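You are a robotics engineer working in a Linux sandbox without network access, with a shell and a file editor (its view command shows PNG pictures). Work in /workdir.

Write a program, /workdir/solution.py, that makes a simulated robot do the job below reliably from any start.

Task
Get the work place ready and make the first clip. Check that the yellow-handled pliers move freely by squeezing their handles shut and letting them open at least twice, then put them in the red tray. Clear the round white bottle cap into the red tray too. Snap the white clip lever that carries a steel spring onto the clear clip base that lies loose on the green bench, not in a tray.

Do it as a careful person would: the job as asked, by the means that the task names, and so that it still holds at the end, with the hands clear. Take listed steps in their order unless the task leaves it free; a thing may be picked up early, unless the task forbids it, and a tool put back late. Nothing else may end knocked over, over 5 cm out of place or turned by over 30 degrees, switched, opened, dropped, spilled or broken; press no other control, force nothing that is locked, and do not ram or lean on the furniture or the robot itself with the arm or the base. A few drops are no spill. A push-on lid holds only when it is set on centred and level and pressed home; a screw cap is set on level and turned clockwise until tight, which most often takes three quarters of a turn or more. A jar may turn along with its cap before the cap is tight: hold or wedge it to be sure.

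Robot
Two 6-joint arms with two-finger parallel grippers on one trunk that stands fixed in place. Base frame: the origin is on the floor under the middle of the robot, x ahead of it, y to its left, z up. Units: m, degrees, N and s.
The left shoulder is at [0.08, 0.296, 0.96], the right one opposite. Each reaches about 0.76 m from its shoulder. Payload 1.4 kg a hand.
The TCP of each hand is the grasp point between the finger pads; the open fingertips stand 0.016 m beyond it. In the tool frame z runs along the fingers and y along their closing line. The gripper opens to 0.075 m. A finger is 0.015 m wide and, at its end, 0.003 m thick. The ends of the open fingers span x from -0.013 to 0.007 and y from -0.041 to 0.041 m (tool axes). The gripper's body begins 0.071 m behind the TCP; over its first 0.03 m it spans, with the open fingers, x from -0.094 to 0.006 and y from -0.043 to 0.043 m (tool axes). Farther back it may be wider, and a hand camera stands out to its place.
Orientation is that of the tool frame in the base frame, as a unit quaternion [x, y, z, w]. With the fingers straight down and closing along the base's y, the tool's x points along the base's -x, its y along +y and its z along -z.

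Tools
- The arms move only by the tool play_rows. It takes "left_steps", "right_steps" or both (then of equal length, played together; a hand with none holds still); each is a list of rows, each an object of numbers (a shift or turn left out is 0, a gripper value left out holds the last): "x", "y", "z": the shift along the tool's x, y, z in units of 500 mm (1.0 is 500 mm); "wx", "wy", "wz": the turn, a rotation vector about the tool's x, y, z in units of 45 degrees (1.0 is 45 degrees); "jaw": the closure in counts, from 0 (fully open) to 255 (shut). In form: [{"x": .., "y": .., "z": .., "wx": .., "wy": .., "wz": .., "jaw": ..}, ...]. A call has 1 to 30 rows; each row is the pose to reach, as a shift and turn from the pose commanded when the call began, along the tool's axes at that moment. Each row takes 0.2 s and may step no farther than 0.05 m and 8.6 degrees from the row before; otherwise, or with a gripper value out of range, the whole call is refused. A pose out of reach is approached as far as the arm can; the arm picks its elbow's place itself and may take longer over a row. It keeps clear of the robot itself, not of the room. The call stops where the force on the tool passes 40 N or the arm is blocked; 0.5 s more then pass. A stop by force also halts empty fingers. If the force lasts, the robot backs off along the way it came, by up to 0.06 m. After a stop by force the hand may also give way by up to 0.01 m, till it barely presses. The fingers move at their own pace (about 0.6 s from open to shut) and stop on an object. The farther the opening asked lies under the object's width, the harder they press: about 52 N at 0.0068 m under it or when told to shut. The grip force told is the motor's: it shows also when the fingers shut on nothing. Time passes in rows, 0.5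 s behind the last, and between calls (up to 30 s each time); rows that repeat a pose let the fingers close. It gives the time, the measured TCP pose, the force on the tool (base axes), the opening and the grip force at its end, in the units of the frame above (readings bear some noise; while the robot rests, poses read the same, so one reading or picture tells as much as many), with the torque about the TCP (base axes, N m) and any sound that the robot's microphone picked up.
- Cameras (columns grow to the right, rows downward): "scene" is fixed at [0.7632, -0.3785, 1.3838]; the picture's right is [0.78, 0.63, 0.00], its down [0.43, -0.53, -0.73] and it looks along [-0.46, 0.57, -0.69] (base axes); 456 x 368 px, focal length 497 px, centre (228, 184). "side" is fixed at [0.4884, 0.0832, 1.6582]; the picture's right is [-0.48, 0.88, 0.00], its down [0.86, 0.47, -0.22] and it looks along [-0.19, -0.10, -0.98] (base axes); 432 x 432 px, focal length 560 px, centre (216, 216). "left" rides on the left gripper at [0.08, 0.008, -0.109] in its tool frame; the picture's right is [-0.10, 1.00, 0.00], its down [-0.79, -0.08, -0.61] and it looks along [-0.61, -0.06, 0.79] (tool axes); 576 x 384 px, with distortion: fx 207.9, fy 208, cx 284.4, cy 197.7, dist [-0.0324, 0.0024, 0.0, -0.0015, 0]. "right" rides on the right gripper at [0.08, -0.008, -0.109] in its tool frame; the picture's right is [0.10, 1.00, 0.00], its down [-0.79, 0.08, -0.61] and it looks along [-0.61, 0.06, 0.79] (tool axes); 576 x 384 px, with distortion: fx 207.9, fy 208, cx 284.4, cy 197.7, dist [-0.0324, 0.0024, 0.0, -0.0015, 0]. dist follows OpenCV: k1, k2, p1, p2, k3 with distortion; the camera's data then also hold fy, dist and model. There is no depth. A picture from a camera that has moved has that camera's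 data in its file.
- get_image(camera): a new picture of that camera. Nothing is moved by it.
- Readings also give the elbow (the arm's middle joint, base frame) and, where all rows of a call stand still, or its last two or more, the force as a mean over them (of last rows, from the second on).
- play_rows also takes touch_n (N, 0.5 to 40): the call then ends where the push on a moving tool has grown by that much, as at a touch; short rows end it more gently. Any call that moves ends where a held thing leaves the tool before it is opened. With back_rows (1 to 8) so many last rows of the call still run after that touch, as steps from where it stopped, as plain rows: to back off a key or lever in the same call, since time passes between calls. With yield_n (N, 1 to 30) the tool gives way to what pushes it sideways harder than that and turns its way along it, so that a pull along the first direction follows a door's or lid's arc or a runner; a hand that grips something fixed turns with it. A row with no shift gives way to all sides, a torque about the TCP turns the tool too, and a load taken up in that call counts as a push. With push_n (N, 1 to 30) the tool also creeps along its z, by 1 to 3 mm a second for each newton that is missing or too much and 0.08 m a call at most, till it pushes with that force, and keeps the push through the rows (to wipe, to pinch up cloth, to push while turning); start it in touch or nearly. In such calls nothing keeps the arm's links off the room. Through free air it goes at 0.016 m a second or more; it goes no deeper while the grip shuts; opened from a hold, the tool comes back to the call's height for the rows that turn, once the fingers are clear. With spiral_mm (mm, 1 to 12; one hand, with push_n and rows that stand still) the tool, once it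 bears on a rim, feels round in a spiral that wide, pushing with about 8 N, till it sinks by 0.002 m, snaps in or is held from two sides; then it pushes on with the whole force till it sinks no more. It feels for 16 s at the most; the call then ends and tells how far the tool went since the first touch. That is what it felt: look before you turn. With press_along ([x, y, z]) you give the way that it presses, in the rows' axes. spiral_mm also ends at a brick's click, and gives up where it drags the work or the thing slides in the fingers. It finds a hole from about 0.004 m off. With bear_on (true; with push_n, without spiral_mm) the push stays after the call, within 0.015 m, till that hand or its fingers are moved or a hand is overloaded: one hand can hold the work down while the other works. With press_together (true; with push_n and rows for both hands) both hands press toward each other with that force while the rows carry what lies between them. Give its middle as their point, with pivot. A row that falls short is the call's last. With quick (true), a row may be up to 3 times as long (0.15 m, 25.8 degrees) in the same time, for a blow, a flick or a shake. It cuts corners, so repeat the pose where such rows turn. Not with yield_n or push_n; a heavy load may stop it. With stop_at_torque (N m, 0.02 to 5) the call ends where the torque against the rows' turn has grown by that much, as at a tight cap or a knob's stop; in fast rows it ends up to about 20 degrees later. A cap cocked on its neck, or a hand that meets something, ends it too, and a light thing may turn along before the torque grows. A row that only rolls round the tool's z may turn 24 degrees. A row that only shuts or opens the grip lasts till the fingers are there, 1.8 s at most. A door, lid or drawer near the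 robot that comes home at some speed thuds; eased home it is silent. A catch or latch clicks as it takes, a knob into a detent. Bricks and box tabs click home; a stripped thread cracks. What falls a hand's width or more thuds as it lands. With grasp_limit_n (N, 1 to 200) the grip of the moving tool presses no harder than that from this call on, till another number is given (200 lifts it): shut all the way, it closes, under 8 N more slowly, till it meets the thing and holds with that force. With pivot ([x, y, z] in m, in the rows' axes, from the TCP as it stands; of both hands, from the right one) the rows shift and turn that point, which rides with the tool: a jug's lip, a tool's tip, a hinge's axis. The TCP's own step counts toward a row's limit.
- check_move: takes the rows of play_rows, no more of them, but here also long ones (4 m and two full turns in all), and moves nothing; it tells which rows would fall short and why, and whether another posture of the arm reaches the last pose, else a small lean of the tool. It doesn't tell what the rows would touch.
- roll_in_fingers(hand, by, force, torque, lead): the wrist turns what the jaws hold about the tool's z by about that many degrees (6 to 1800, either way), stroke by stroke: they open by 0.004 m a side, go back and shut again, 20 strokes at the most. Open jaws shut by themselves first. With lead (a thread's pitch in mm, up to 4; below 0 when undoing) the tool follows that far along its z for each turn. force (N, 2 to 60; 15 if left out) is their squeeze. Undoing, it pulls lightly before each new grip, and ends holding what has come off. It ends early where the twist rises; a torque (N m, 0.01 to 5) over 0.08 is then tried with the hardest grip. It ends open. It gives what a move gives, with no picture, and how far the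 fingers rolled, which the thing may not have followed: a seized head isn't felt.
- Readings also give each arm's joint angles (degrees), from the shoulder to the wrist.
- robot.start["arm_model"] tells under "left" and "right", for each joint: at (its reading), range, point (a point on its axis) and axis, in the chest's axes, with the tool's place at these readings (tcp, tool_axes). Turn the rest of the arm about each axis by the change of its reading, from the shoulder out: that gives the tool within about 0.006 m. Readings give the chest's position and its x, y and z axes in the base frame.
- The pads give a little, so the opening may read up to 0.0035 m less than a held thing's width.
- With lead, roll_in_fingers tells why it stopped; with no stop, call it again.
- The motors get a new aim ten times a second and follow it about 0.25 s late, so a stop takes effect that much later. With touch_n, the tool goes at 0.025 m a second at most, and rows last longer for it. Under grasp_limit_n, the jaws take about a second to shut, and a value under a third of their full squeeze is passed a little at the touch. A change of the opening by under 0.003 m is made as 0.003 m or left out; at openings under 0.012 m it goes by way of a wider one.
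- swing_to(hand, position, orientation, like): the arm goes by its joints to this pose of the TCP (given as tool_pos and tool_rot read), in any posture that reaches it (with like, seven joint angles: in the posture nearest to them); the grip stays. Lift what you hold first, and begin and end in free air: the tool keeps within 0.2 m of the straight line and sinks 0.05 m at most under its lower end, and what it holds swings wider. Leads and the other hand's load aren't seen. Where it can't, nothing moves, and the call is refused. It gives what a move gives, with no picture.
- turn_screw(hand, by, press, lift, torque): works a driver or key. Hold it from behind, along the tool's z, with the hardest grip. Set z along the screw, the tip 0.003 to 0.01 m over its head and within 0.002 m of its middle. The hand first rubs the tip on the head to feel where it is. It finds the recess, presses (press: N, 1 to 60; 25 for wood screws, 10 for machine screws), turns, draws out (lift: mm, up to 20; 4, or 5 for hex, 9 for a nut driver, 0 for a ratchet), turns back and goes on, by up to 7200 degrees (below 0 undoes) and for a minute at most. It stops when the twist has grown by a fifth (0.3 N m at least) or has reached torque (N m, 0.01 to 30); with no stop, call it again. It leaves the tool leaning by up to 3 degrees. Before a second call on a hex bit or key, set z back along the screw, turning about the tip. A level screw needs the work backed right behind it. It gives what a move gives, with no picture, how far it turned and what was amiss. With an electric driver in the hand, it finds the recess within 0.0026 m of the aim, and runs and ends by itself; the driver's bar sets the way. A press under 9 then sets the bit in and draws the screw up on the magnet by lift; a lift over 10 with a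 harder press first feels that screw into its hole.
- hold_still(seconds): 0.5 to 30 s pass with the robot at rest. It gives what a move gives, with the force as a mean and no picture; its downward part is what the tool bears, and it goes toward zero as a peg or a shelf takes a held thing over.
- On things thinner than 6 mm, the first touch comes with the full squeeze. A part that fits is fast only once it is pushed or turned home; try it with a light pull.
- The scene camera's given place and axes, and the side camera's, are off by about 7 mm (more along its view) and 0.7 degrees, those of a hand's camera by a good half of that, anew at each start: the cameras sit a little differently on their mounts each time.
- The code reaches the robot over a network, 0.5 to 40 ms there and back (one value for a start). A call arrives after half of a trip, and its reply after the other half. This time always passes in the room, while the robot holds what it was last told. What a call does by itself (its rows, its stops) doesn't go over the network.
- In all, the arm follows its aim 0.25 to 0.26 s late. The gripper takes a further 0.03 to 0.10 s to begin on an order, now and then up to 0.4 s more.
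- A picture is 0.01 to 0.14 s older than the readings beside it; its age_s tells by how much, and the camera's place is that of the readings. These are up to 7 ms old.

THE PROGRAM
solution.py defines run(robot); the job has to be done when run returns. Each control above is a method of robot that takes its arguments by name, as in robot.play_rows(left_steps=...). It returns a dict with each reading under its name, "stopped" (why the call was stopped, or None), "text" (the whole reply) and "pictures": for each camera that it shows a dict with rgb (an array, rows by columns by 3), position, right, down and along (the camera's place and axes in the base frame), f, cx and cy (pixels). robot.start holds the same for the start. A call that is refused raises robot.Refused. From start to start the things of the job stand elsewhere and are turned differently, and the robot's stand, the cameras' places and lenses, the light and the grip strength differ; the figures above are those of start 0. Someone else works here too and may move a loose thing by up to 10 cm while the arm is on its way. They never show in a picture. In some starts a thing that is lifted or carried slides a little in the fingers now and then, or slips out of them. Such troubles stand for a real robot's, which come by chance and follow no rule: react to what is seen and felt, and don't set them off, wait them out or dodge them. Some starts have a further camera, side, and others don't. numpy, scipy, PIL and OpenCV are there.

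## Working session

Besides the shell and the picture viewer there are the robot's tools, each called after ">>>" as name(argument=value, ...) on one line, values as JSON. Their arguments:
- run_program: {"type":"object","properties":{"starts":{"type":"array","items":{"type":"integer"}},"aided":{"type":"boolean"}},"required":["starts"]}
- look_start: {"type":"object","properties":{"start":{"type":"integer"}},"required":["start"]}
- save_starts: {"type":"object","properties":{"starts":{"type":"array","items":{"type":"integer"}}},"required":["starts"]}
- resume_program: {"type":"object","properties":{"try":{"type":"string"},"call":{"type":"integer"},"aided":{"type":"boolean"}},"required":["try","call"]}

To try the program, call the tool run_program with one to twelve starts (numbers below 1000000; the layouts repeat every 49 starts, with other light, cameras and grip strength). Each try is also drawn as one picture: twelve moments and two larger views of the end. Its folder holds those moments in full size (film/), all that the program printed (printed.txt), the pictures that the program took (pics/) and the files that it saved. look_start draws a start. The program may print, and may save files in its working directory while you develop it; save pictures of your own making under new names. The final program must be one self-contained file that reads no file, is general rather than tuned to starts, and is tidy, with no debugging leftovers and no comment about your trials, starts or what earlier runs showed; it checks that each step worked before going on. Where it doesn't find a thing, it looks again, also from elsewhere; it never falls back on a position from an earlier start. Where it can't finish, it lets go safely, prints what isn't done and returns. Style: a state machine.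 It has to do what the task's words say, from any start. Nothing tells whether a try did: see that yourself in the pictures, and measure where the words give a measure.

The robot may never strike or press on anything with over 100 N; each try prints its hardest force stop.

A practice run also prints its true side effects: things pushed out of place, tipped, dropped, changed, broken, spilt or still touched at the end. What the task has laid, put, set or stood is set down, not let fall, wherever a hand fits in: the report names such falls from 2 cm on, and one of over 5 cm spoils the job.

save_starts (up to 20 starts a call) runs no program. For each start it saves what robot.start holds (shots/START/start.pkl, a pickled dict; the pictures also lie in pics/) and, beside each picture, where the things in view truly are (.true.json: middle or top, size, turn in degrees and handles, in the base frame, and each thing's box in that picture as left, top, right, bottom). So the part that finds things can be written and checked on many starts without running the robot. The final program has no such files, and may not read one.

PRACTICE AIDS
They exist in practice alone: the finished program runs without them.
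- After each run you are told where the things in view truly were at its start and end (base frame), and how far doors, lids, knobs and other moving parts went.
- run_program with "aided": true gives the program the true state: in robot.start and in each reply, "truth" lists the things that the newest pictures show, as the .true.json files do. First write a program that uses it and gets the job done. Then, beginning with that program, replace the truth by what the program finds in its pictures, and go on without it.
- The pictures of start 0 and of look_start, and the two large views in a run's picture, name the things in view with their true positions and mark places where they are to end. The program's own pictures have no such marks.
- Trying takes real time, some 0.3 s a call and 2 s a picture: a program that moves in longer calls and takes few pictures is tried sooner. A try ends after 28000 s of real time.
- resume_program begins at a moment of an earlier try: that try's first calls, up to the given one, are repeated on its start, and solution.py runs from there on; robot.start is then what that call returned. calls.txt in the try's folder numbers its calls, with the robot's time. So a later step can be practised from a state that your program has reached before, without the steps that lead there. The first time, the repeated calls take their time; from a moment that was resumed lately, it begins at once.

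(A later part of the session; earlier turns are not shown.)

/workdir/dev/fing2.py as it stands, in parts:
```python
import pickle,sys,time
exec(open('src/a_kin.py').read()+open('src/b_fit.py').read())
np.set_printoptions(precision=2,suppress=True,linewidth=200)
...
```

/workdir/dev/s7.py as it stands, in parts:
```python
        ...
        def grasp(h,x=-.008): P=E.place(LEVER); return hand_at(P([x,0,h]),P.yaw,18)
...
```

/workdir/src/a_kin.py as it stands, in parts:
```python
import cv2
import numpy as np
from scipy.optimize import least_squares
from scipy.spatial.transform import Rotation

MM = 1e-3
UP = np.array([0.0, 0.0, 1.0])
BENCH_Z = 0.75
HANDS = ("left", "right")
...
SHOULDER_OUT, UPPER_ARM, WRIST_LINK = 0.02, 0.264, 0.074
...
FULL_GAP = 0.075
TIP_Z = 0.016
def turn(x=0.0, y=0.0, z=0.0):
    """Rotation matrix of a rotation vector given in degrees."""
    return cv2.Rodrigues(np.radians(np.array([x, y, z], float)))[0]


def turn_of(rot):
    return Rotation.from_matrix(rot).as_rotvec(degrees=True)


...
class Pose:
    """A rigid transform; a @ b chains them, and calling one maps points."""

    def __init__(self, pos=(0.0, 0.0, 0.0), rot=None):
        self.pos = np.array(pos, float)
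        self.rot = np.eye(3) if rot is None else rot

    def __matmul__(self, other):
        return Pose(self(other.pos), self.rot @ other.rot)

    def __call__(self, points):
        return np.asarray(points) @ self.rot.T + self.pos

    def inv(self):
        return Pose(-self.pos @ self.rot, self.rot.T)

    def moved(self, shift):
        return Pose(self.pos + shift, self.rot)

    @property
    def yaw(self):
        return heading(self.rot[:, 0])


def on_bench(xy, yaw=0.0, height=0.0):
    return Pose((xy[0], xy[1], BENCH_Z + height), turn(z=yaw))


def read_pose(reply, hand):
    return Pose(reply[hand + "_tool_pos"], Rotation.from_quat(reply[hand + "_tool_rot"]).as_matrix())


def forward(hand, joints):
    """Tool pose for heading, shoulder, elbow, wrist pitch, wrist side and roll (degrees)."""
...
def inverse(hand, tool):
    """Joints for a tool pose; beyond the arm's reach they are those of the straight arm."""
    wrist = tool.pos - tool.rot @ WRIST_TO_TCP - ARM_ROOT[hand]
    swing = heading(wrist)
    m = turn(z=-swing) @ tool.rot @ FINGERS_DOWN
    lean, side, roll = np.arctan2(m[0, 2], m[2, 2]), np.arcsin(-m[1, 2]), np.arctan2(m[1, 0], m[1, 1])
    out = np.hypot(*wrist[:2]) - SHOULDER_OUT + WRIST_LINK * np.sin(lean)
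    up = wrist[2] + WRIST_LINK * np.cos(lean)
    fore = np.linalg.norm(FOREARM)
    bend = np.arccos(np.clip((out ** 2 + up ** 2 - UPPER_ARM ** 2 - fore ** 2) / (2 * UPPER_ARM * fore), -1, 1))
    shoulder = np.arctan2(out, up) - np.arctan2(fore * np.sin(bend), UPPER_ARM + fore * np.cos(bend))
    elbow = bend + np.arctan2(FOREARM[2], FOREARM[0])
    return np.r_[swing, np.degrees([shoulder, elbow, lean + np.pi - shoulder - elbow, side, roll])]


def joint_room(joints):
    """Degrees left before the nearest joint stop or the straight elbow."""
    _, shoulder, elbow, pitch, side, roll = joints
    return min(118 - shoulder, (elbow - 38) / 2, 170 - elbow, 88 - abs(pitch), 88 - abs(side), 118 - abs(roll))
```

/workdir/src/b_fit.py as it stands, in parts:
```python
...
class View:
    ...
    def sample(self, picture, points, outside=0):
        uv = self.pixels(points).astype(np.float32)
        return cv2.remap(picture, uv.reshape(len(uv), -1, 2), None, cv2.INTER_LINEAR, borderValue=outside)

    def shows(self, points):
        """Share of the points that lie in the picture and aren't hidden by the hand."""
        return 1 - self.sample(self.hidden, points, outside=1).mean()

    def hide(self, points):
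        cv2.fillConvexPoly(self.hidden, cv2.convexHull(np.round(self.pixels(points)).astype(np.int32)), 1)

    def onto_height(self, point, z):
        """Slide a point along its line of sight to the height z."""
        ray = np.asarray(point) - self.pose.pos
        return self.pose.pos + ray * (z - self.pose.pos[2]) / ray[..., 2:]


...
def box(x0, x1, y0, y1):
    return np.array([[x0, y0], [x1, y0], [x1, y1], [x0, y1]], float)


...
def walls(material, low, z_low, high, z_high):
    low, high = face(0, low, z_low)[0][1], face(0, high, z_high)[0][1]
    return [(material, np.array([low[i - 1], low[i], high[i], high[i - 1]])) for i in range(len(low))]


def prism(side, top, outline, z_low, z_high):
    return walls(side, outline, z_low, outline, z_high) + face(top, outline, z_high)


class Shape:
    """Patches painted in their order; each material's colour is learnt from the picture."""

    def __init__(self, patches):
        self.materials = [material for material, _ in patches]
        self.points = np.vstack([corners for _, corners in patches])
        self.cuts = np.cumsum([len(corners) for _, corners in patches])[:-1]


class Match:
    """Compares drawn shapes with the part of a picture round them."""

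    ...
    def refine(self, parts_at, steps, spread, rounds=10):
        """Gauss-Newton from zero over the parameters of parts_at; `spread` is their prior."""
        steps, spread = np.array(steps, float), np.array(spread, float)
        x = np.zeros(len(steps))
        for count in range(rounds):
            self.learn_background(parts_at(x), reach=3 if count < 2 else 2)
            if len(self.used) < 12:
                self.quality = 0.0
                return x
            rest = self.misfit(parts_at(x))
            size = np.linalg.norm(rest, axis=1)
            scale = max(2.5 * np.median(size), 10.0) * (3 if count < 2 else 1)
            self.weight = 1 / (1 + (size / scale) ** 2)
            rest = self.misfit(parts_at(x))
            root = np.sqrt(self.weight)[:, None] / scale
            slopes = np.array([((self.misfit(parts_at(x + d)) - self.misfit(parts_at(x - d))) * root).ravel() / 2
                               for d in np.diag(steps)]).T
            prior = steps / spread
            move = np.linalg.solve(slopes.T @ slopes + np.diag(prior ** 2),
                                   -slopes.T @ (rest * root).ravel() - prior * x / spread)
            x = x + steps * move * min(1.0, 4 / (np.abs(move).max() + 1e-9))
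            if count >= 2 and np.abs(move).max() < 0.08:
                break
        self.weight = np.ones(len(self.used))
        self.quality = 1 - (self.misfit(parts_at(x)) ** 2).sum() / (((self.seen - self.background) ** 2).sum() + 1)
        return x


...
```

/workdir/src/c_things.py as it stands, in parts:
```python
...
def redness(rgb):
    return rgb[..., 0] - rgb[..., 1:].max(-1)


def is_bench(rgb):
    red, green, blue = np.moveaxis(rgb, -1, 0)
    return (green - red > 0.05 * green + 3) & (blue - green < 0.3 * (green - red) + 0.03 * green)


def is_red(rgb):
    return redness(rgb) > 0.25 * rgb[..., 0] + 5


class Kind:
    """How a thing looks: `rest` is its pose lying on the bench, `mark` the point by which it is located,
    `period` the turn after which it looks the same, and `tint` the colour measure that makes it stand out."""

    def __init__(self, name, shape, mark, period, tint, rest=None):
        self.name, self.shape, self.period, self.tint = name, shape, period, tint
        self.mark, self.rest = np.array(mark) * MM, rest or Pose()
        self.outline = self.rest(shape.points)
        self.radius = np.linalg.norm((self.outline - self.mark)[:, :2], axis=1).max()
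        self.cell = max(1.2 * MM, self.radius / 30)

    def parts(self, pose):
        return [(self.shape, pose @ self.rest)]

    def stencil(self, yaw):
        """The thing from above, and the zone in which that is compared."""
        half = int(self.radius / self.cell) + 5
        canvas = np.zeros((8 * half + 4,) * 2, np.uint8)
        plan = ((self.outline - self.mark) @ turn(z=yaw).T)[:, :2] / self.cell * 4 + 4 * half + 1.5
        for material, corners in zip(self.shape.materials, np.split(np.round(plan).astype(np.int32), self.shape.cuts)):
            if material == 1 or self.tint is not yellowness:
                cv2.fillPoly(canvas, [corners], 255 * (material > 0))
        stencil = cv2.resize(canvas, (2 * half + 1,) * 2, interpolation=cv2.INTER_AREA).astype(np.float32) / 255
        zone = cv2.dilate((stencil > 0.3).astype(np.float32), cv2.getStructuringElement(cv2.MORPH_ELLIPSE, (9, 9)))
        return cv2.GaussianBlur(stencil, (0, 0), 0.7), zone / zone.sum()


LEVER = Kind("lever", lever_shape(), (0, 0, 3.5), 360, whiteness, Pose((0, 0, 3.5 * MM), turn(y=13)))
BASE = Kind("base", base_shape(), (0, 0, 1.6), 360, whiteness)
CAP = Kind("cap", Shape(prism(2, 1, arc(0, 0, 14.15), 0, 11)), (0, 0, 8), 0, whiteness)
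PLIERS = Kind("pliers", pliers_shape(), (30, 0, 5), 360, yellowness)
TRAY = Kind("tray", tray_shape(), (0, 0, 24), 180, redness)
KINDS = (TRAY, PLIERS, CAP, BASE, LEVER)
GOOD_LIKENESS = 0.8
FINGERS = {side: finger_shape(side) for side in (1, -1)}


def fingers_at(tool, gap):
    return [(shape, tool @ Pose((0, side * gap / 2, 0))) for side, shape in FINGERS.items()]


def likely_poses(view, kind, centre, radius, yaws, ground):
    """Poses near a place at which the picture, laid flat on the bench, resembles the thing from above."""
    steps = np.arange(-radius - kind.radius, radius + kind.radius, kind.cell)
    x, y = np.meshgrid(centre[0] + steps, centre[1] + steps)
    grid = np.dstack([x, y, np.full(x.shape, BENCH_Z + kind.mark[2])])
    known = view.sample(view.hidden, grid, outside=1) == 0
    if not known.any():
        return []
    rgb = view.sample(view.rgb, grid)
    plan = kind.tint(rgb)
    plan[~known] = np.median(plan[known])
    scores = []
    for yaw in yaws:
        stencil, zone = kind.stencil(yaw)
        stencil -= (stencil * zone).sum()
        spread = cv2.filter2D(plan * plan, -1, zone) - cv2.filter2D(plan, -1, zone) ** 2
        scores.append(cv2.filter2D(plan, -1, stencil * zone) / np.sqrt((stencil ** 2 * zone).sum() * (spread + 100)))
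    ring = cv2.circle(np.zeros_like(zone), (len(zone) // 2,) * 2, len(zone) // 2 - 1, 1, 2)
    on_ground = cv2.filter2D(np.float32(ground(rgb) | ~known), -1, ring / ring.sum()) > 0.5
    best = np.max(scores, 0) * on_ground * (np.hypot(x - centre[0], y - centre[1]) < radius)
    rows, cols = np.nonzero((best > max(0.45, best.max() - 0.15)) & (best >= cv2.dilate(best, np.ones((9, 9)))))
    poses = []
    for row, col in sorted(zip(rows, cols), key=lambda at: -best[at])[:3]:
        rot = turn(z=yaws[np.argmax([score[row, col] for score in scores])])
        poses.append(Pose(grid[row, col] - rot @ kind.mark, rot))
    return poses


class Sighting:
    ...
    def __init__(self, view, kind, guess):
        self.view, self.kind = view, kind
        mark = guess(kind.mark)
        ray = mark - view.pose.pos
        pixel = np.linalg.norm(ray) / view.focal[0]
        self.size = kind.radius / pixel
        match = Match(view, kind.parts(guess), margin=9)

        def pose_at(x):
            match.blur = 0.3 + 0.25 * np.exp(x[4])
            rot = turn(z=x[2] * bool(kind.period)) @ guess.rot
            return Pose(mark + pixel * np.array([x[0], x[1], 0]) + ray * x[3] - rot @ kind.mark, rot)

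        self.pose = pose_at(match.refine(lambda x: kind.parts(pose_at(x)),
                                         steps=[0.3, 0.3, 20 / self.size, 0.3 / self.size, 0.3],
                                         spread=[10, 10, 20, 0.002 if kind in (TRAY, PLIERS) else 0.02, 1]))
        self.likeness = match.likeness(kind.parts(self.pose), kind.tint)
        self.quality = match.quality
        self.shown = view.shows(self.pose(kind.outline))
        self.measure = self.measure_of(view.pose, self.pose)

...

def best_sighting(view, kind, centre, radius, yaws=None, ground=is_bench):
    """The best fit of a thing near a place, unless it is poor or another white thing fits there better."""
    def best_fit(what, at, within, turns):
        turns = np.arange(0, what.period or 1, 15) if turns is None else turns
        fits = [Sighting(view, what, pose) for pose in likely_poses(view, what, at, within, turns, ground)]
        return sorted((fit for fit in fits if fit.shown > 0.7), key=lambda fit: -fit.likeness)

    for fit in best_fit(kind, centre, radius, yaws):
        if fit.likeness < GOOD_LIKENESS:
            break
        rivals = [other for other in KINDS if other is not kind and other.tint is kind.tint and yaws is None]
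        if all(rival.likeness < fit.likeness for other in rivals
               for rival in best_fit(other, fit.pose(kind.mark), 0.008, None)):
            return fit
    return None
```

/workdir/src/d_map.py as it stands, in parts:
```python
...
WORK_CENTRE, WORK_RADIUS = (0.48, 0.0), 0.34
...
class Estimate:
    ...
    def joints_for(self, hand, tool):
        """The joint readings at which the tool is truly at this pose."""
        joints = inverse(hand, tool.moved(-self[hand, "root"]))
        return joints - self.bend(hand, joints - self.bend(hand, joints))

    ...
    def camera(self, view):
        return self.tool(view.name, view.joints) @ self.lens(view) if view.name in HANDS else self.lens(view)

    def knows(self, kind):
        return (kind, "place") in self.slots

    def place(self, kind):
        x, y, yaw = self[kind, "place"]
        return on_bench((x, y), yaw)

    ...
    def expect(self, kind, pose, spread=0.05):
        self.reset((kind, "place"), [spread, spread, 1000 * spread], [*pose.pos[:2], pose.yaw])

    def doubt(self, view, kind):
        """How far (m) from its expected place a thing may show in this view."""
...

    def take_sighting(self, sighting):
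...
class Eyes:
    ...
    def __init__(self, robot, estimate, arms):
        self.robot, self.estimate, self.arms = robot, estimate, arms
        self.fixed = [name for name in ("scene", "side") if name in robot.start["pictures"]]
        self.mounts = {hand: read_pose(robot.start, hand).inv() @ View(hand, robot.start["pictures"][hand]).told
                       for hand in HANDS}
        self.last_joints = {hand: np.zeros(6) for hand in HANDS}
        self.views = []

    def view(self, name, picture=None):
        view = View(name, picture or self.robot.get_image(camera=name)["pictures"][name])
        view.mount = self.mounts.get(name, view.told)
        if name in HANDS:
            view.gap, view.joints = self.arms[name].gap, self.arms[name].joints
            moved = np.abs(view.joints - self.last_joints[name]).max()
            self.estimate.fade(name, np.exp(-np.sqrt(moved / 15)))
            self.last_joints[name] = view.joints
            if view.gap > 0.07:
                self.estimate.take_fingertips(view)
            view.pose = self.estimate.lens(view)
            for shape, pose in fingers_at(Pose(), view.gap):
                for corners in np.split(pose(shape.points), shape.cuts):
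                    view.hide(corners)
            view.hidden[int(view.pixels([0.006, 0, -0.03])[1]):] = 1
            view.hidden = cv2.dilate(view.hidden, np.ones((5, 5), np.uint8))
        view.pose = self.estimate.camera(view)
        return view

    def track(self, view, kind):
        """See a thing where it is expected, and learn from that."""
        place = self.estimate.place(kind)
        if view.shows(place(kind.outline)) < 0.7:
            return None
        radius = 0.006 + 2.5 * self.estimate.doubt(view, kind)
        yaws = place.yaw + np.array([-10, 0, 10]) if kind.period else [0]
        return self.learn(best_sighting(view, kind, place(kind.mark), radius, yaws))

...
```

View /workdir/dev/a.png

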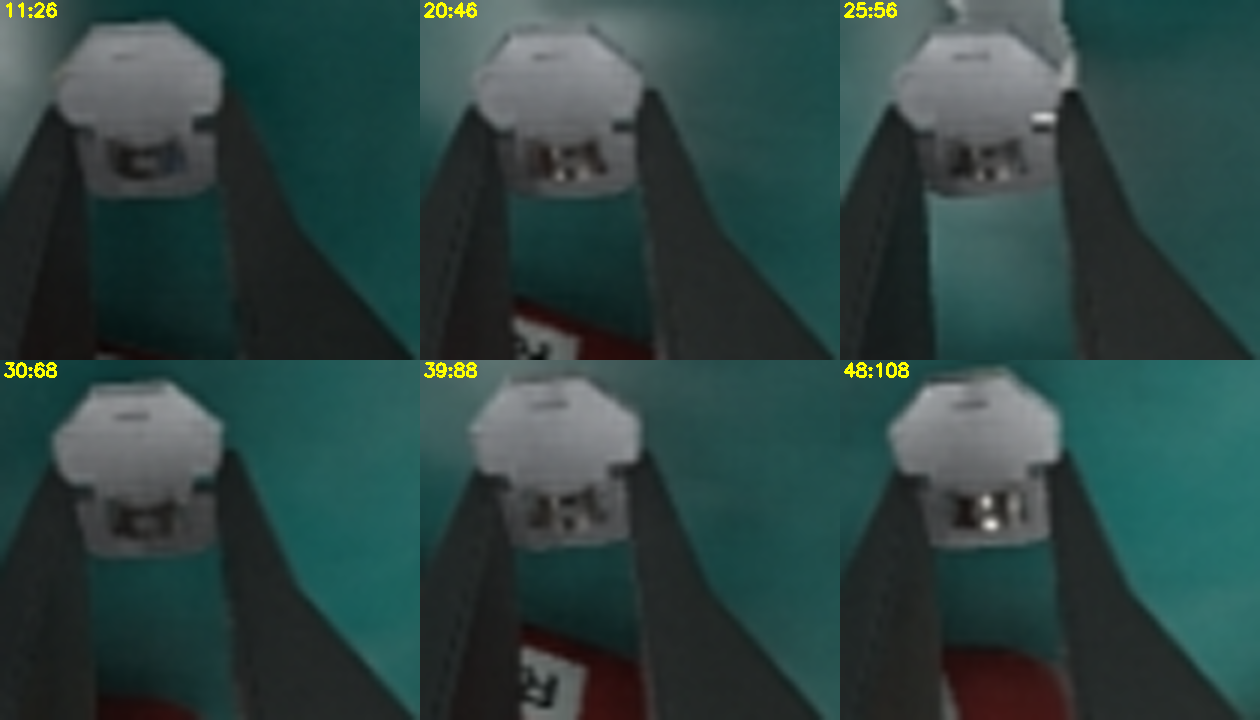

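```bash
cd /workdir; mkdir -p old && cp -r src old/src1 && python3 - <<'EOF'
import re
s=open('src/a_kin.py').read()
s=s.replace('''import cv2
import numpy as np
from scipy.optimize import least_squares
''','''"""Checks the pliers, clears them and the bottle cap into the red tray, and snaps the first clip together."""
from collections import Counter, namedtuple

import cv2
import numpy as np
from scipy import ndimage
from scipy.spatial import cKDTree
''')
s=s.replace('''def joint_room(joints):
    """Degrees left before the nearest joint stop or the straight elbow."""''','''def joint_room(joints, least_elbow):
    """Degrees left before the nearest joint stop or a too straight elbow."""''').replace("(elbow - 38) / 2","(elbow - least_elbow) / 2")
s=s.replace('''beyond the arm's reach they are those of the straight arm."""''','''a pose that is too far away is pulled in toward the shoulder."""''')
s=s.replace("(2 * UPPER_ARM * fore), -1, 1))","(2 * UPPER_ARM * fore), -1, 0.94))")
s=s.replace('''def on_bench(xy, yaw=0.0, height=0.0):
    return Pose((xy[0], xy[1], BENCH_Z + height), turn(z=yaw))
''','''def on_bench(xy, yaw=0.0):
    return Pose((xy[0], xy[1], BENCH_Z), turn(z=yaw))
''')
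s=s.replace('''    @property
    def yaw(self):''','''    def raised(self, height):
        return self.moved(height * UP)

    @property
    def yaw(self):''')
open('src/a_kin.py','w').write(s)

s=open('src/b_fit.py').read()
s=s.replace('''        return x


    def likeness''','''        return x

    def likeness''')
s=s.replace('''class Shape:
''','''def wire(loops, spacing):
    """Points along the edges of closed outlines."""
    points = np.vstack([np.linspace(a, b, int(np.linalg.norm(b - a) / spacing) + 2)
                        for loop in loops for a, b in zip(loop, np.roll(loop, 1, 0))])
    return points[np.unique(np.round(points / spacing), axis=0, return_index=True)[1]]


class Shape:
''')
s=s.replace('''        self.cuts = np.cumsum([len(corners) for _, corners in patches])[:-1]
''','''        self.cuts = np.cumsum([len(corners) for _, corners in patches])[:-1]

    def loops(self, pose):
        return np.split(pose(self.points), self.cuts)
''')
open('src/b_fit.py','w').write(s)

s=open('src/c_things.py').read()
s=s.replace('''    """How a thing looks: `rest` is its pose lying on the bench, `mark` the point by which it is located,
    `period` the turn after which it looks the same, and `tint` the colour measure that makes it stand out."""

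    def __init__(self, name, shape, mark, period, tint, rest=None):
        self.name, self.shape, self.period, self.tint = name, shape, period, tint
        self.mark, self.rest = np.array(mark) * MM, rest or Pose()
        self.outline = self.rest(shape.points)
''','''    """How a thing looks: `rest` is its pose as it lies, `mark` the point by which it is located, `period` the
    turn after which it looks the same, `tint` the colour measure that makes it stand out from its `ground`."""

    def __init__(self, name, shape, mark, period, tint, rest=None, ground=is_bench):
        self.name, self.shape, self.period, self.tint, self.ground = name, shape, period, tint, ground
        self.mark, self.rest = np.array(mark) * MM, rest or Pose()
        self.outline = self.rest(shape.points)
        self.edges = cKDTree(wire(shape.loops(self.rest), 2 * MM))
''')
s=s.replace('''def is_red(rgb):
    return redness(rgb) > 0.25 * rgb[..., 0] + 5
''','''def is_red(rgb):
    return redness(rgb) > 0.25 * rgb[..., 0] + 5


def is_red_or_bench(rgb):
    return is_red(rgb) | is_bench(rgb)
''')
s=s.replace('''KINDS = (TRAY, PLIERS, CAP, BASE, LEVER)
''','''KINDS = (TRAY, PLIERS, CAP, BASE, LEVER)

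# The pliers are longer than the tray: in it they lie with the nose on its floor and the handles on its rim.
STOWED = {PLIERS: Kind("pliers", PLIERS.shape, (28, 0, 23), 360, yellowness,
                       Pose((0, 0, 11.7 * MM), turn(y=-14)), is_red_or_bench),
          CAP: Kind("cap", CAP.shape, (0, 0, 12), 0, whiteness, Pose((0, 0, 4 * MM)), is_red)}
''')
s=s.replace("def likely_poses(view, kind, centre, radius, yaws, ground):","def likely_poses(view, kind, centre, radius, yaws):").replace("np.float32(ground(rgb)","np.float32(kind.ground(rgb)")
s=s.replace("def best_sighting(view, kind, centre, radius, yaws=None, ground=is_bench):","def best_sighting(view, kind, centre, radius, yaws=None):").replace("within, turns, ground)]","within, turns)]")
s=s.replace("0.002 if kind in (TRAY, PLIERS) else 0.02","0.02 if kind.tint is whiteness else 0.002")
s=s.replace("rivals = [other for other in KINDS if other is not kind and other.tint is kind.tint and yaws is None]","rivals = [other for other in KINDS if other.name != kind.name and other.tint is kind.tint and yaws is None]")
open('src/c_things.py','w').write(s)

s=open('src/d_map.py').read()
s=s.replace('''    def place(self, kind):''','''    def things(self):
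        return [owner for owner, what in self.slots if what == "place"]

    def place(self, kind):''')
s=s.replace('''        self.views = []

    def view(self, name, picture=None):
''','''
    def view(self, name, picture=None):
        """A picture in which the hand's own fingers, and what they hold, are masked."""
''')
s=s.replace('''                for corners in np.split(pose(shape.points), shape.cuts):
                    view.hide(corners)
''','''                for corners in shape.loops(pose):
                    view.hide(corners)
            if self.arms[name].load:
                for corners in self.arms[name].load.shape.loops(self.arms[name].held):
                    view.hide(corners)
''')
a=s.index("    def track(self, view, kind):")
s=s[:a]+'''    def in_sight(self, view, kind):
        return view.shows(self.estimate.place(kind)(kind.outline)) > 0.7

    def track(self, view, kind):
        """See a thing where it is expected, and learn from that."""
        if not self.estimate.knows(kind) or not self.in_sight(view, kind):
            return None
        place = self.estimate.place(kind)
        radius = 0.006 + 2.5 * self.estimate.doubt(view, kind)
        yaws = place.yaw + np.array([-10, 0, 10]) if kind.period else [0]
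        return self.learn(best_sighting(view, kind, place(kind.mark), radius, yaws))

    def search(self, view, kind, centre=WORK_CENTRE, radius=WORK_RADIUS):
        """Look for a thing in a wide circle and in any turn, wherever it was before."""
        sighting = best_sighting(view, kind, centre, radius)
        if sighting:
            mark = sighting.pose(kind.mark)
            self.estimate.expect(kind, sighting.pose.moved(view.onto_height(mark, BENCH_Z + kind.mark[2]) - mark))
        return self.learn(sighting)

    def learn(self, sighting):
        if sighting is None or not self.estimate.take_sighting(sighting):
            return None
        sighting.view.pose = self.estimate.camera(sighting.view)
        return sighting

    def scan(self, view, wanted=()):
        """Track all known things, big ones first, and search for missing wanted ones; returns what was seen."""
        known = sorted(self.estimate.things(), key=lambda kind: -kind.radius)
        seen = [kind for kind in known if self.track(view, kind)]
        return seen + [kind for kind in wanted if kind not in seen and self.search(view, kind)]
'''
open('src/d_map.py','w').write(s)
EOF
cat > src/e_arm.py <<'EOF'

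# ---------------------------------------------------------------- moving an arm

JOINT_RANGE = np.array([[-120, -80, 16, -87.5, -88, -118], [120, 118, 170, 87.5, 88, 118]])
FRICTION_LAG = np.array([0.25, 0.75, 0.45, 0.28, 0.35, 0.3])
STIFFNESS = np.radians([80, 80, 80, 10, 10, 10])
SHOULDER, FINE_JOINTS = 1, [1, 3, 4]
FINGERTIP = np.array([0.0, 0.0, TIP_Z])


class Setback(Exception):
    """A step did not work as planned."""


def hand_at(tip, facing, lean=0.0, bank=0.0):
    """Tool pose with its fingertips at `tip` and its camera toward `facing`, leant that way and banked aside."""
    rot = turn(z=facing) @ turn(y=lean) @ turn(x=180 + bank)
    return Pose(np.asarray(tip) - rot @ FINGERTIP, rot)


def lowest_corner(tool, gap):
    corners = [(x * MM, side * gap / 2, z * MM) for x, z in ((6, 17), (-5.9, 14.5)) for side in (1, -1)]
    return tool(corners)[:, 2].min()


def between(start, end, share):
    return Pose(start.pos + share * (end.pos - start.pos), turn(*share * turn_of(end.rot @ start.rot.T)) @ start.rot)


def apart(one, other):
    """Distance (m) and turn (degrees) between two poses."""
    return np.linalg.norm(one.pos - other.pos), np.linalg.norm(turn_of(one.rot @ other.rot.T))


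class Arm:
    """Moves one arm to true poses, allowing for its joints' errors and friction.

    `load` is the kind of thing in the fingers and `held` the pose of its shape in the tool's axes."""

    def __init__(self, hand, robot, estimate):
        self.hand, self.robot, self.estimate = hand, robot, estimate
        self.load, self.held = None, None
        self.read(robot.start)
        self.command = self.joints

    def read(self, reply):
        self.joints = inverse(self.hand, read_pose(reply, self.hand))
        self.gap = reply[self.hand + "_finger_gap"]
        self.force = np.array(reply[self.hand + "_ft_force"])
        self.heard = " ".join(line for line in reply["text"].splitlines() if line.startswith("heard"))

    @property
    def tool(self):
        return self.estimate.tool(self.hand, self.joints)

    def play(self, path, gap=None, **options):
        """Run through joint commands, one to a row."""
        for first in range(0, len(path), 30):
            part, origin, rows = path[first:first + 30], forward(self.hand, self.command).inv(), []
            for joints in part:
                step = origin @ forward(self.hand, joints)
                values = map(float, [*step.pos / 0.5, *turn_of(step.rot) / 45])
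                rows.append(dict(zip(("x", "y", "z", "wx", "wy", "wz"), values)))
                if gap is not None:
                    rows[-1]["jaw"] = int(round(255 * np.clip(1 - gap / FULL_GAP, 0, 1)))
            reply = self.robot.play_rows(**{self.hand + "_steps": rows}, **options)
            self.read(reply)
            trouble = reply["stopped"] or ("out of reach" in reply["text"] and "a pose was out of reach")
            self.command = self.joints if trouble else part[-1]
            if self.load and self.gap < 0.006:
                trouble = f"the {self.load.name} slipped out of the fingers"
                self.load = None
            if trouble:
                raise Setback(f"{self.hand} arm: {trouble}")

    def follow(self, waypoints, pace=0.04, **options):
        """Pass through joint readings, each joint commanded ahead by its friction."""
        path, reached, command = [], self.joints, self.command
        for joints in waypoints:
            goal = np.clip(joints + FRICTION_LAG * np.tanh((joints - reached) / 0.1), *JOINT_RANGE)
            probes = [forward(self.hand, command + (goal - command) * share) for share in np.linspace(0, 1, 9)]
            count = int(8 * np.max(np.array([apart(a, b) for a, b in zip(probes, probes[1:])]) / [pace, 7.5])) + 1
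            path += [command + (goal - command) * (row + 1) / count for row in range(count)]
            reached, command = joints, goal
        self.play(path, **options)

    def line(self, start, end, spacing=0.02):
        count = int(np.max(np.array(apart(start, end)) / [spacing, 7])) + 1
        return [self.estimate.joints_for(self.hand, between(start, end, (row + 1) / count)) for row in range(count)]

    def glide(self, tool, spacing=0.02, **options):
        self.follow(self.line(self.tool, tool, spacing), **options)

    def slopes(self, point):
        """How far (m) a point of the tool moves for one degree of each joint."""
        here = self.tool(point)
        return np.array([self.estimate.tool(self.hand, self.joints + step)(point) - here
                         for step in 0.01 * np.eye(6)]) / 0.01

    def nudge(self, shift, point=FINGERTIP):
        """Move a point of the tool a little, in one row and by the joints that do it most exactly."""
        slopes = self.slopes(point)[FINE_JOINTS]
        steps = np.linalg.solve(slopes.T, shift)
        way = np.sign(steps) * (np.abs(steps) * np.linalg.norm(slopes, axis=1) > 0.12 * MM)
        slack = 0.55 * FRICTION_LAG[FINE_JOINTS] - way * (self.command - self.joints)[FINE_JOINTS]
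        command = self.command.copy()
        command[FINE_JOINTS] += way * (np.abs(steps) + np.maximum(slack, 0))
        self.play([command])

    def settle(self, place, within, tries=12):
        """Nudge the fingertips till they are within (sideways, upward) of a place."""
        for _ in range(tries):
            miss = place - self.tool(FINGERTIP)
            if np.hypot(*miss[:2]) < within[0] and abs(miss[2]) < within[1]:
                return
            self.nudge(0.7 * miss * min(1.0, 0.008 / np.linalg.norm(miss)))

    def dip(self, depth):
        """Lower the hand (below 0: raise it) by the shoulder alone, which leaves the soft wrist as it is."""
        step = -depth / self.slopes(FINGERTIP)[SHOULDER, 2]
        command = self.command.copy()
        command[SHOULDER] = self.joints[SHOULDER] + step + np.sign(step) * FRICTION_LAG[SHOULDER]
        self.play([command])

    def press(self, force, point=FINGERTIP):
        """Bear down at a point of the tool with a force (N), by commanding each joint ahead of where it is held."""
        torques = np.degrees(self.slopes(point)) @ (-force * UP)
        goal = self.joints + torques / STIFFNESS
        self.play([self.command + (goal - self.command) * share for share in (0.35, 0.7, 1.0)])

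    def lower_onto(self, height, beyond=0.014):
        """Sink till something holds the hand up; the fingertips are expected to stop near this height."""
        start = self.tool
        for aim in np.arange(height - 0.003, height - beyond - 0.001, -0.002):
            self.follow(self.line(self.tool, start.raised(aim - start(FINGERTIP)[2]), 0.004), pace=0.008)
            if self.tool(FINGERTIP)[2] - aim > 0.003 and self.force[2] > 3.5:
                return True
        return False

    def grip(self, gap, rows=2, **options):
        self.play([self.command] * rows, gap=gap, **options)
        return self.gap
EOF
cat > src/f_room.py <<'EOF'

# ---------------------------------------------------------------- free space and the choice of grasps

CELL, GRID_CORNER, GRID_SIZE = 0.005, np.array([0.1, -0.45, BENCH_Z]), (150, 190, 29)
PLENTY, EASY, FEASIBLE = 20.0, 6.0, -1.0
FAR = 0.04


def hand_wires():
    """Edges of one finger with the jaws shut, and of the gripper's body and its camera, in the tool's axes."""
    sections = [(16, -5, 3), (0, -19, 7), (-14, -30, 9), (-32, -45, 19), (-50, -65, 22)]
    finger = [patch for (z0, x0, y0), (z1, x1, y1) in zip(sections, sections[1:])
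              for patch in walls(1, box(x0, 6, 0, y0), z0, box(x1, 6, 0, y1), z1)]
    body = prism(1, 1, box(-94, 6, -50, 50), -110, -71) + prism(1, 1, box(60, 100, -30, 30), -130, -92)
    return wire(Shape(finger).loops(Pose()), 6 * MM), wire(Shape(body).loops(Pose()), 12 * MM)


FINGER_WIRE, BODY_WIRE = hand_wires()


def hand_points(gap):
    finger = FINGER_WIRE + [0, gap / 2, 0]
    return np.vstack([finger, finger * [1, -1, 1], BODY_WIRE])


def nearest(tree, points):
    return min(tree.query(points, distance_upper_bound=FAR)[0].min(), FAR)


class Room:
    """What stands on the bench: all space is taken as solid until the bench has been seen through it."""

    def __init__(self, estimate):
        self.estimate = estimate
        self.points = np.float32(GRID_CORNER + CELL * np.moveaxis(np.indices(GRID_SIZE), 0, -1))
        self.free = np.zeros(GRID_SIZE, bool)
        self.solid = self.elbow_room = None

    def carve(self, view, things):
        bench = is_bench(cv2.GaussianBlur(view.rgb, (0, 0), 1.0)) & (view.hidden == 0)
        self.free |= view.sample(cv2.erode(np.uint8(bench), np.ones((3, 3), np.uint8)), self.points) > 0
        covered = np.zeros(GRID_SIZE[:2], np.uint8)
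        for kind in things:
            cells = self.cells(self.estimate.place(kind)(kind.outline))[:, ::-1]
            cv2.fillConvexPoly(covered, cv2.convexHull(np.ascontiguousarray(cells)), 1)
        self.free[..., 0] |= ndimage.binary_dilation(covered, iterations=2)

    @staticmethod
    def cells(points):
        return np.clip(np.round((points - GRID_CORNER)[:, :2] / CELL), 0, np.array(GRID_SIZE[:2]) - 1).astype(np.int32)

    def build(self):
        labels, _ = ndimage.label(ndimage.binary_opening(self.free[..., 0], iterations=2))
        bench = labels == 1 + np.argmax(np.bincount(labels.ravel(), minlength=2)[1:])
        taken = ndimage.binary_opening(np.maximum.accumulate(bench, axis=0) & ~self.free[..., 0], np.ones((3, 3)))
        self.elbow_room = CELL * ndimage.distance_transform_edt(ndimage.binary_fill_holes(bench) & ~taken)
        solid = ~self.free & ndimage.binary_dilation(taken, iterations=3)[..., None]
        self.solid = cKDTree(self.points[solid])

    def clearance(self, points, spared):
        """Distance of points from the known things, but for those spared, and from all else on the bench."""
        things = [nearest(kind.edges, self.estimate.place(kind).inv()(points))
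                  for kind in self.estimate.things() if kind not in spared]
        return min(things, default=FAR), nearest(self.solid, points)

    def spots(self, kind):
        """Poses on the bare bench at which a thing could lie with room round it."""
        here = self.estimate.place(kind)(kind.mark) if self.estimate.knows(kind) else np.array([*WORK_CENTRE, 0])
        for centre in self.points[::5, ::5, 0][self.elbow_room[::5, ::5] > 0.04]:
            if np.hypot(*(centre[:2] - WORK_CENTRE)) < 0.25:
                for yaw in range(0, 360, 30):
                    pose = on_bench(centre - turn(z=yaw) @ kind.mark, yaw)
                    points = pose(kind.edges.data[::4])
                    if (self.elbow_room[tuple(self.cells(points).T)].min() > 0.02
                            and self.clearance(points, [kind])[0] > 0.03):
                        yield np.hypot(*(centre - here)[:2]), pose


class Grasp:
    """The tool's pose in the frame of a thing, with the fingers' opening, the grip's force and the width it finds."""

    def __init__(self, tool, opening, force=0.0, widths=(0, 0), cost=0.0, least_elbow=38):
        self.tool, self.opening, self.force, self.widths = tool, opening * MM, force, np.array(widths) * MM
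        self.cost, self.least_elbow = cost, least_elbow
        self.points = hand_points(self.opening)


def grasps(along, facings, leans, banks, opening, force, widths):
    """Grasps with the fingertips down on the bench, at a place (mm) along a thing's axis."""
    found = []
    for facing in facings:
        for lean in leans:
            for bank in banks:
                tool = hand_at((along * MM, 0, 0), facing, lean, bank)
                found.append(Grasp(tool.raised(-lowest_corner(tool, opening * MM)), opening, force, widths,
                                   cost=0.08 * abs(lean - 8) + 0.4 * abs(bank)))
    return found


LEANS = (-20, -10, 0, 10, 20, 30, 38)
CARRYING = {PLIERS: grasps(-6, (0, 180), LEANS, (0, 8, -8), 36, 40, (8, 23)),
            CAP: grasps(0, range(0, 360, 30), (0, 15, 28, 38), (0,), 44, 10, (22, 31)),
            BASE: grasps(-4, (0, 180), LEANS, (0, 8, -8), 30, 12, (10, 16)),
            LEVER: grasps(-3, (0, 180), LEANS, (0,), 30, 15, (13, 20))}
SQUEEZING = grasps(45, (0, 180), LEANS, (0,), 75, 45, (35, 56))

Option = namedtuple("Option", "ease hand grasp goal", defaults=(None, None, None))


def free_choice(choices):
    return [Option(PLENTY - grasp.cost, hand, grasp) for hand in HANDS for grasp in choices]


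class Planner:
    """Chooses hand, grasp and goal by their ease: the least of what the joints and the surroundings have to spare."""

    def __init__(self, estimate, room):
        self.estimate, self.room = estimate, room

    def ease(self, kind, hand, grasp, pose, to_beat):
        tool = pose @ grasp.tool
        ease = min(joint_room(self.estimate.joints_for(hand, tool), grasp.least_elbow), PLENTY)
        if ease - grasp.cost > to_beat:
            things, others = self.room.clearance(tool(grasp.points), [kind])
            ease = min(ease, 3 * things / MM - 4, others / MM - 6, (tool(BODY_WIRE)[:, 2].min() - BENCH_Z) / MM - 8)
        return ease - grasp.cost

    def best_at(self, kind, pose, options):
        """The easiest of these options for a thing that lies at this pose."""
        best = Option(FEASIBLE)
        for option in sorted(options, key=lambda option: -option.ease):
            if option.ease <= best.ease:
                break
            ease = min(option.ease, self.ease(kind, option.hand, option.grasp, pose, best.ease))
            if ease > best.ease:
                best = option._replace(ease=ease)
        return best

    def carrying(self, kind, goals, options):
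        """These options, each with its easiest goal among pairs of ease and pose."""
        goals, found = sorted(goals, key=lambda goal: -goal[0]), []
        for option in options:
            best = Option(FEASIBLE)
            for bound, goal in goals:
                if min(bound, option.ease) <= best.ease:
                    break
                ease = min(bound, option.ease, self.ease(kind, option.hand, option.grasp, goal, best.ease))
                if ease > best.ease:
                    best = option._replace(ease=ease, goal=goal)
            found += [best] * bool(best.hand)
        return found

    def relay(self, kind, options):
        """The easiest way to carry a thing to a spot on the bench at which one of these options is easy."""
        def top(choices):
            return sorted(choices, key=lambda option: -option.ease)[:10]

        place = self.estimate.place(kind)
        picks = top(self.best_at(kind, place, [option]) for option in free_choice(CARRYING[kind]))
        options = top(options)
        goals = [(self.best_at(kind, spot, options).ease - 12 * way, spot) for way, spot in self.room.spots(kind)]
        return top(self.carrying(kind, goals, [pick for pick in picks if pick.hand]) + [Option(FEASIBLE)])[0]

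    def tray_goals(self, kind):
        """Poses in the tray, in the frame of the thing as it lies on the bench, with their ease."""
        tray, stowed = self.estimate.place(TRAY), STOWED[kind]
        if kind is PLIERS:
            poses = [Pose(rot=turn(z=end)) @ Pose((0, -side * 0.0125, 0), turn(z=side * 10))
                     for end in (0, 180) for side in (1, -1)]
            return [(PLENTY, tray @ pose @ stowed.rest) for pose in poses]
        places = [tray((x, y, 0)) for x in np.linspace(-0.027, 0.027, 10) for y in np.linspace(-0.016, 0.016, 9)]
        rooms = [self.room.clearance(on_bench(place)(stowed.edges.data), [kind])[0] for place in places]
        return [(3 * rooms[at] / MM, on_bench(places[at], yaw) @ stowed.rest)
                for at in np.argsort(rooms)[-3:] for yaw in range(0, 360, 20)]
EOF
```

```text
(no output)
```

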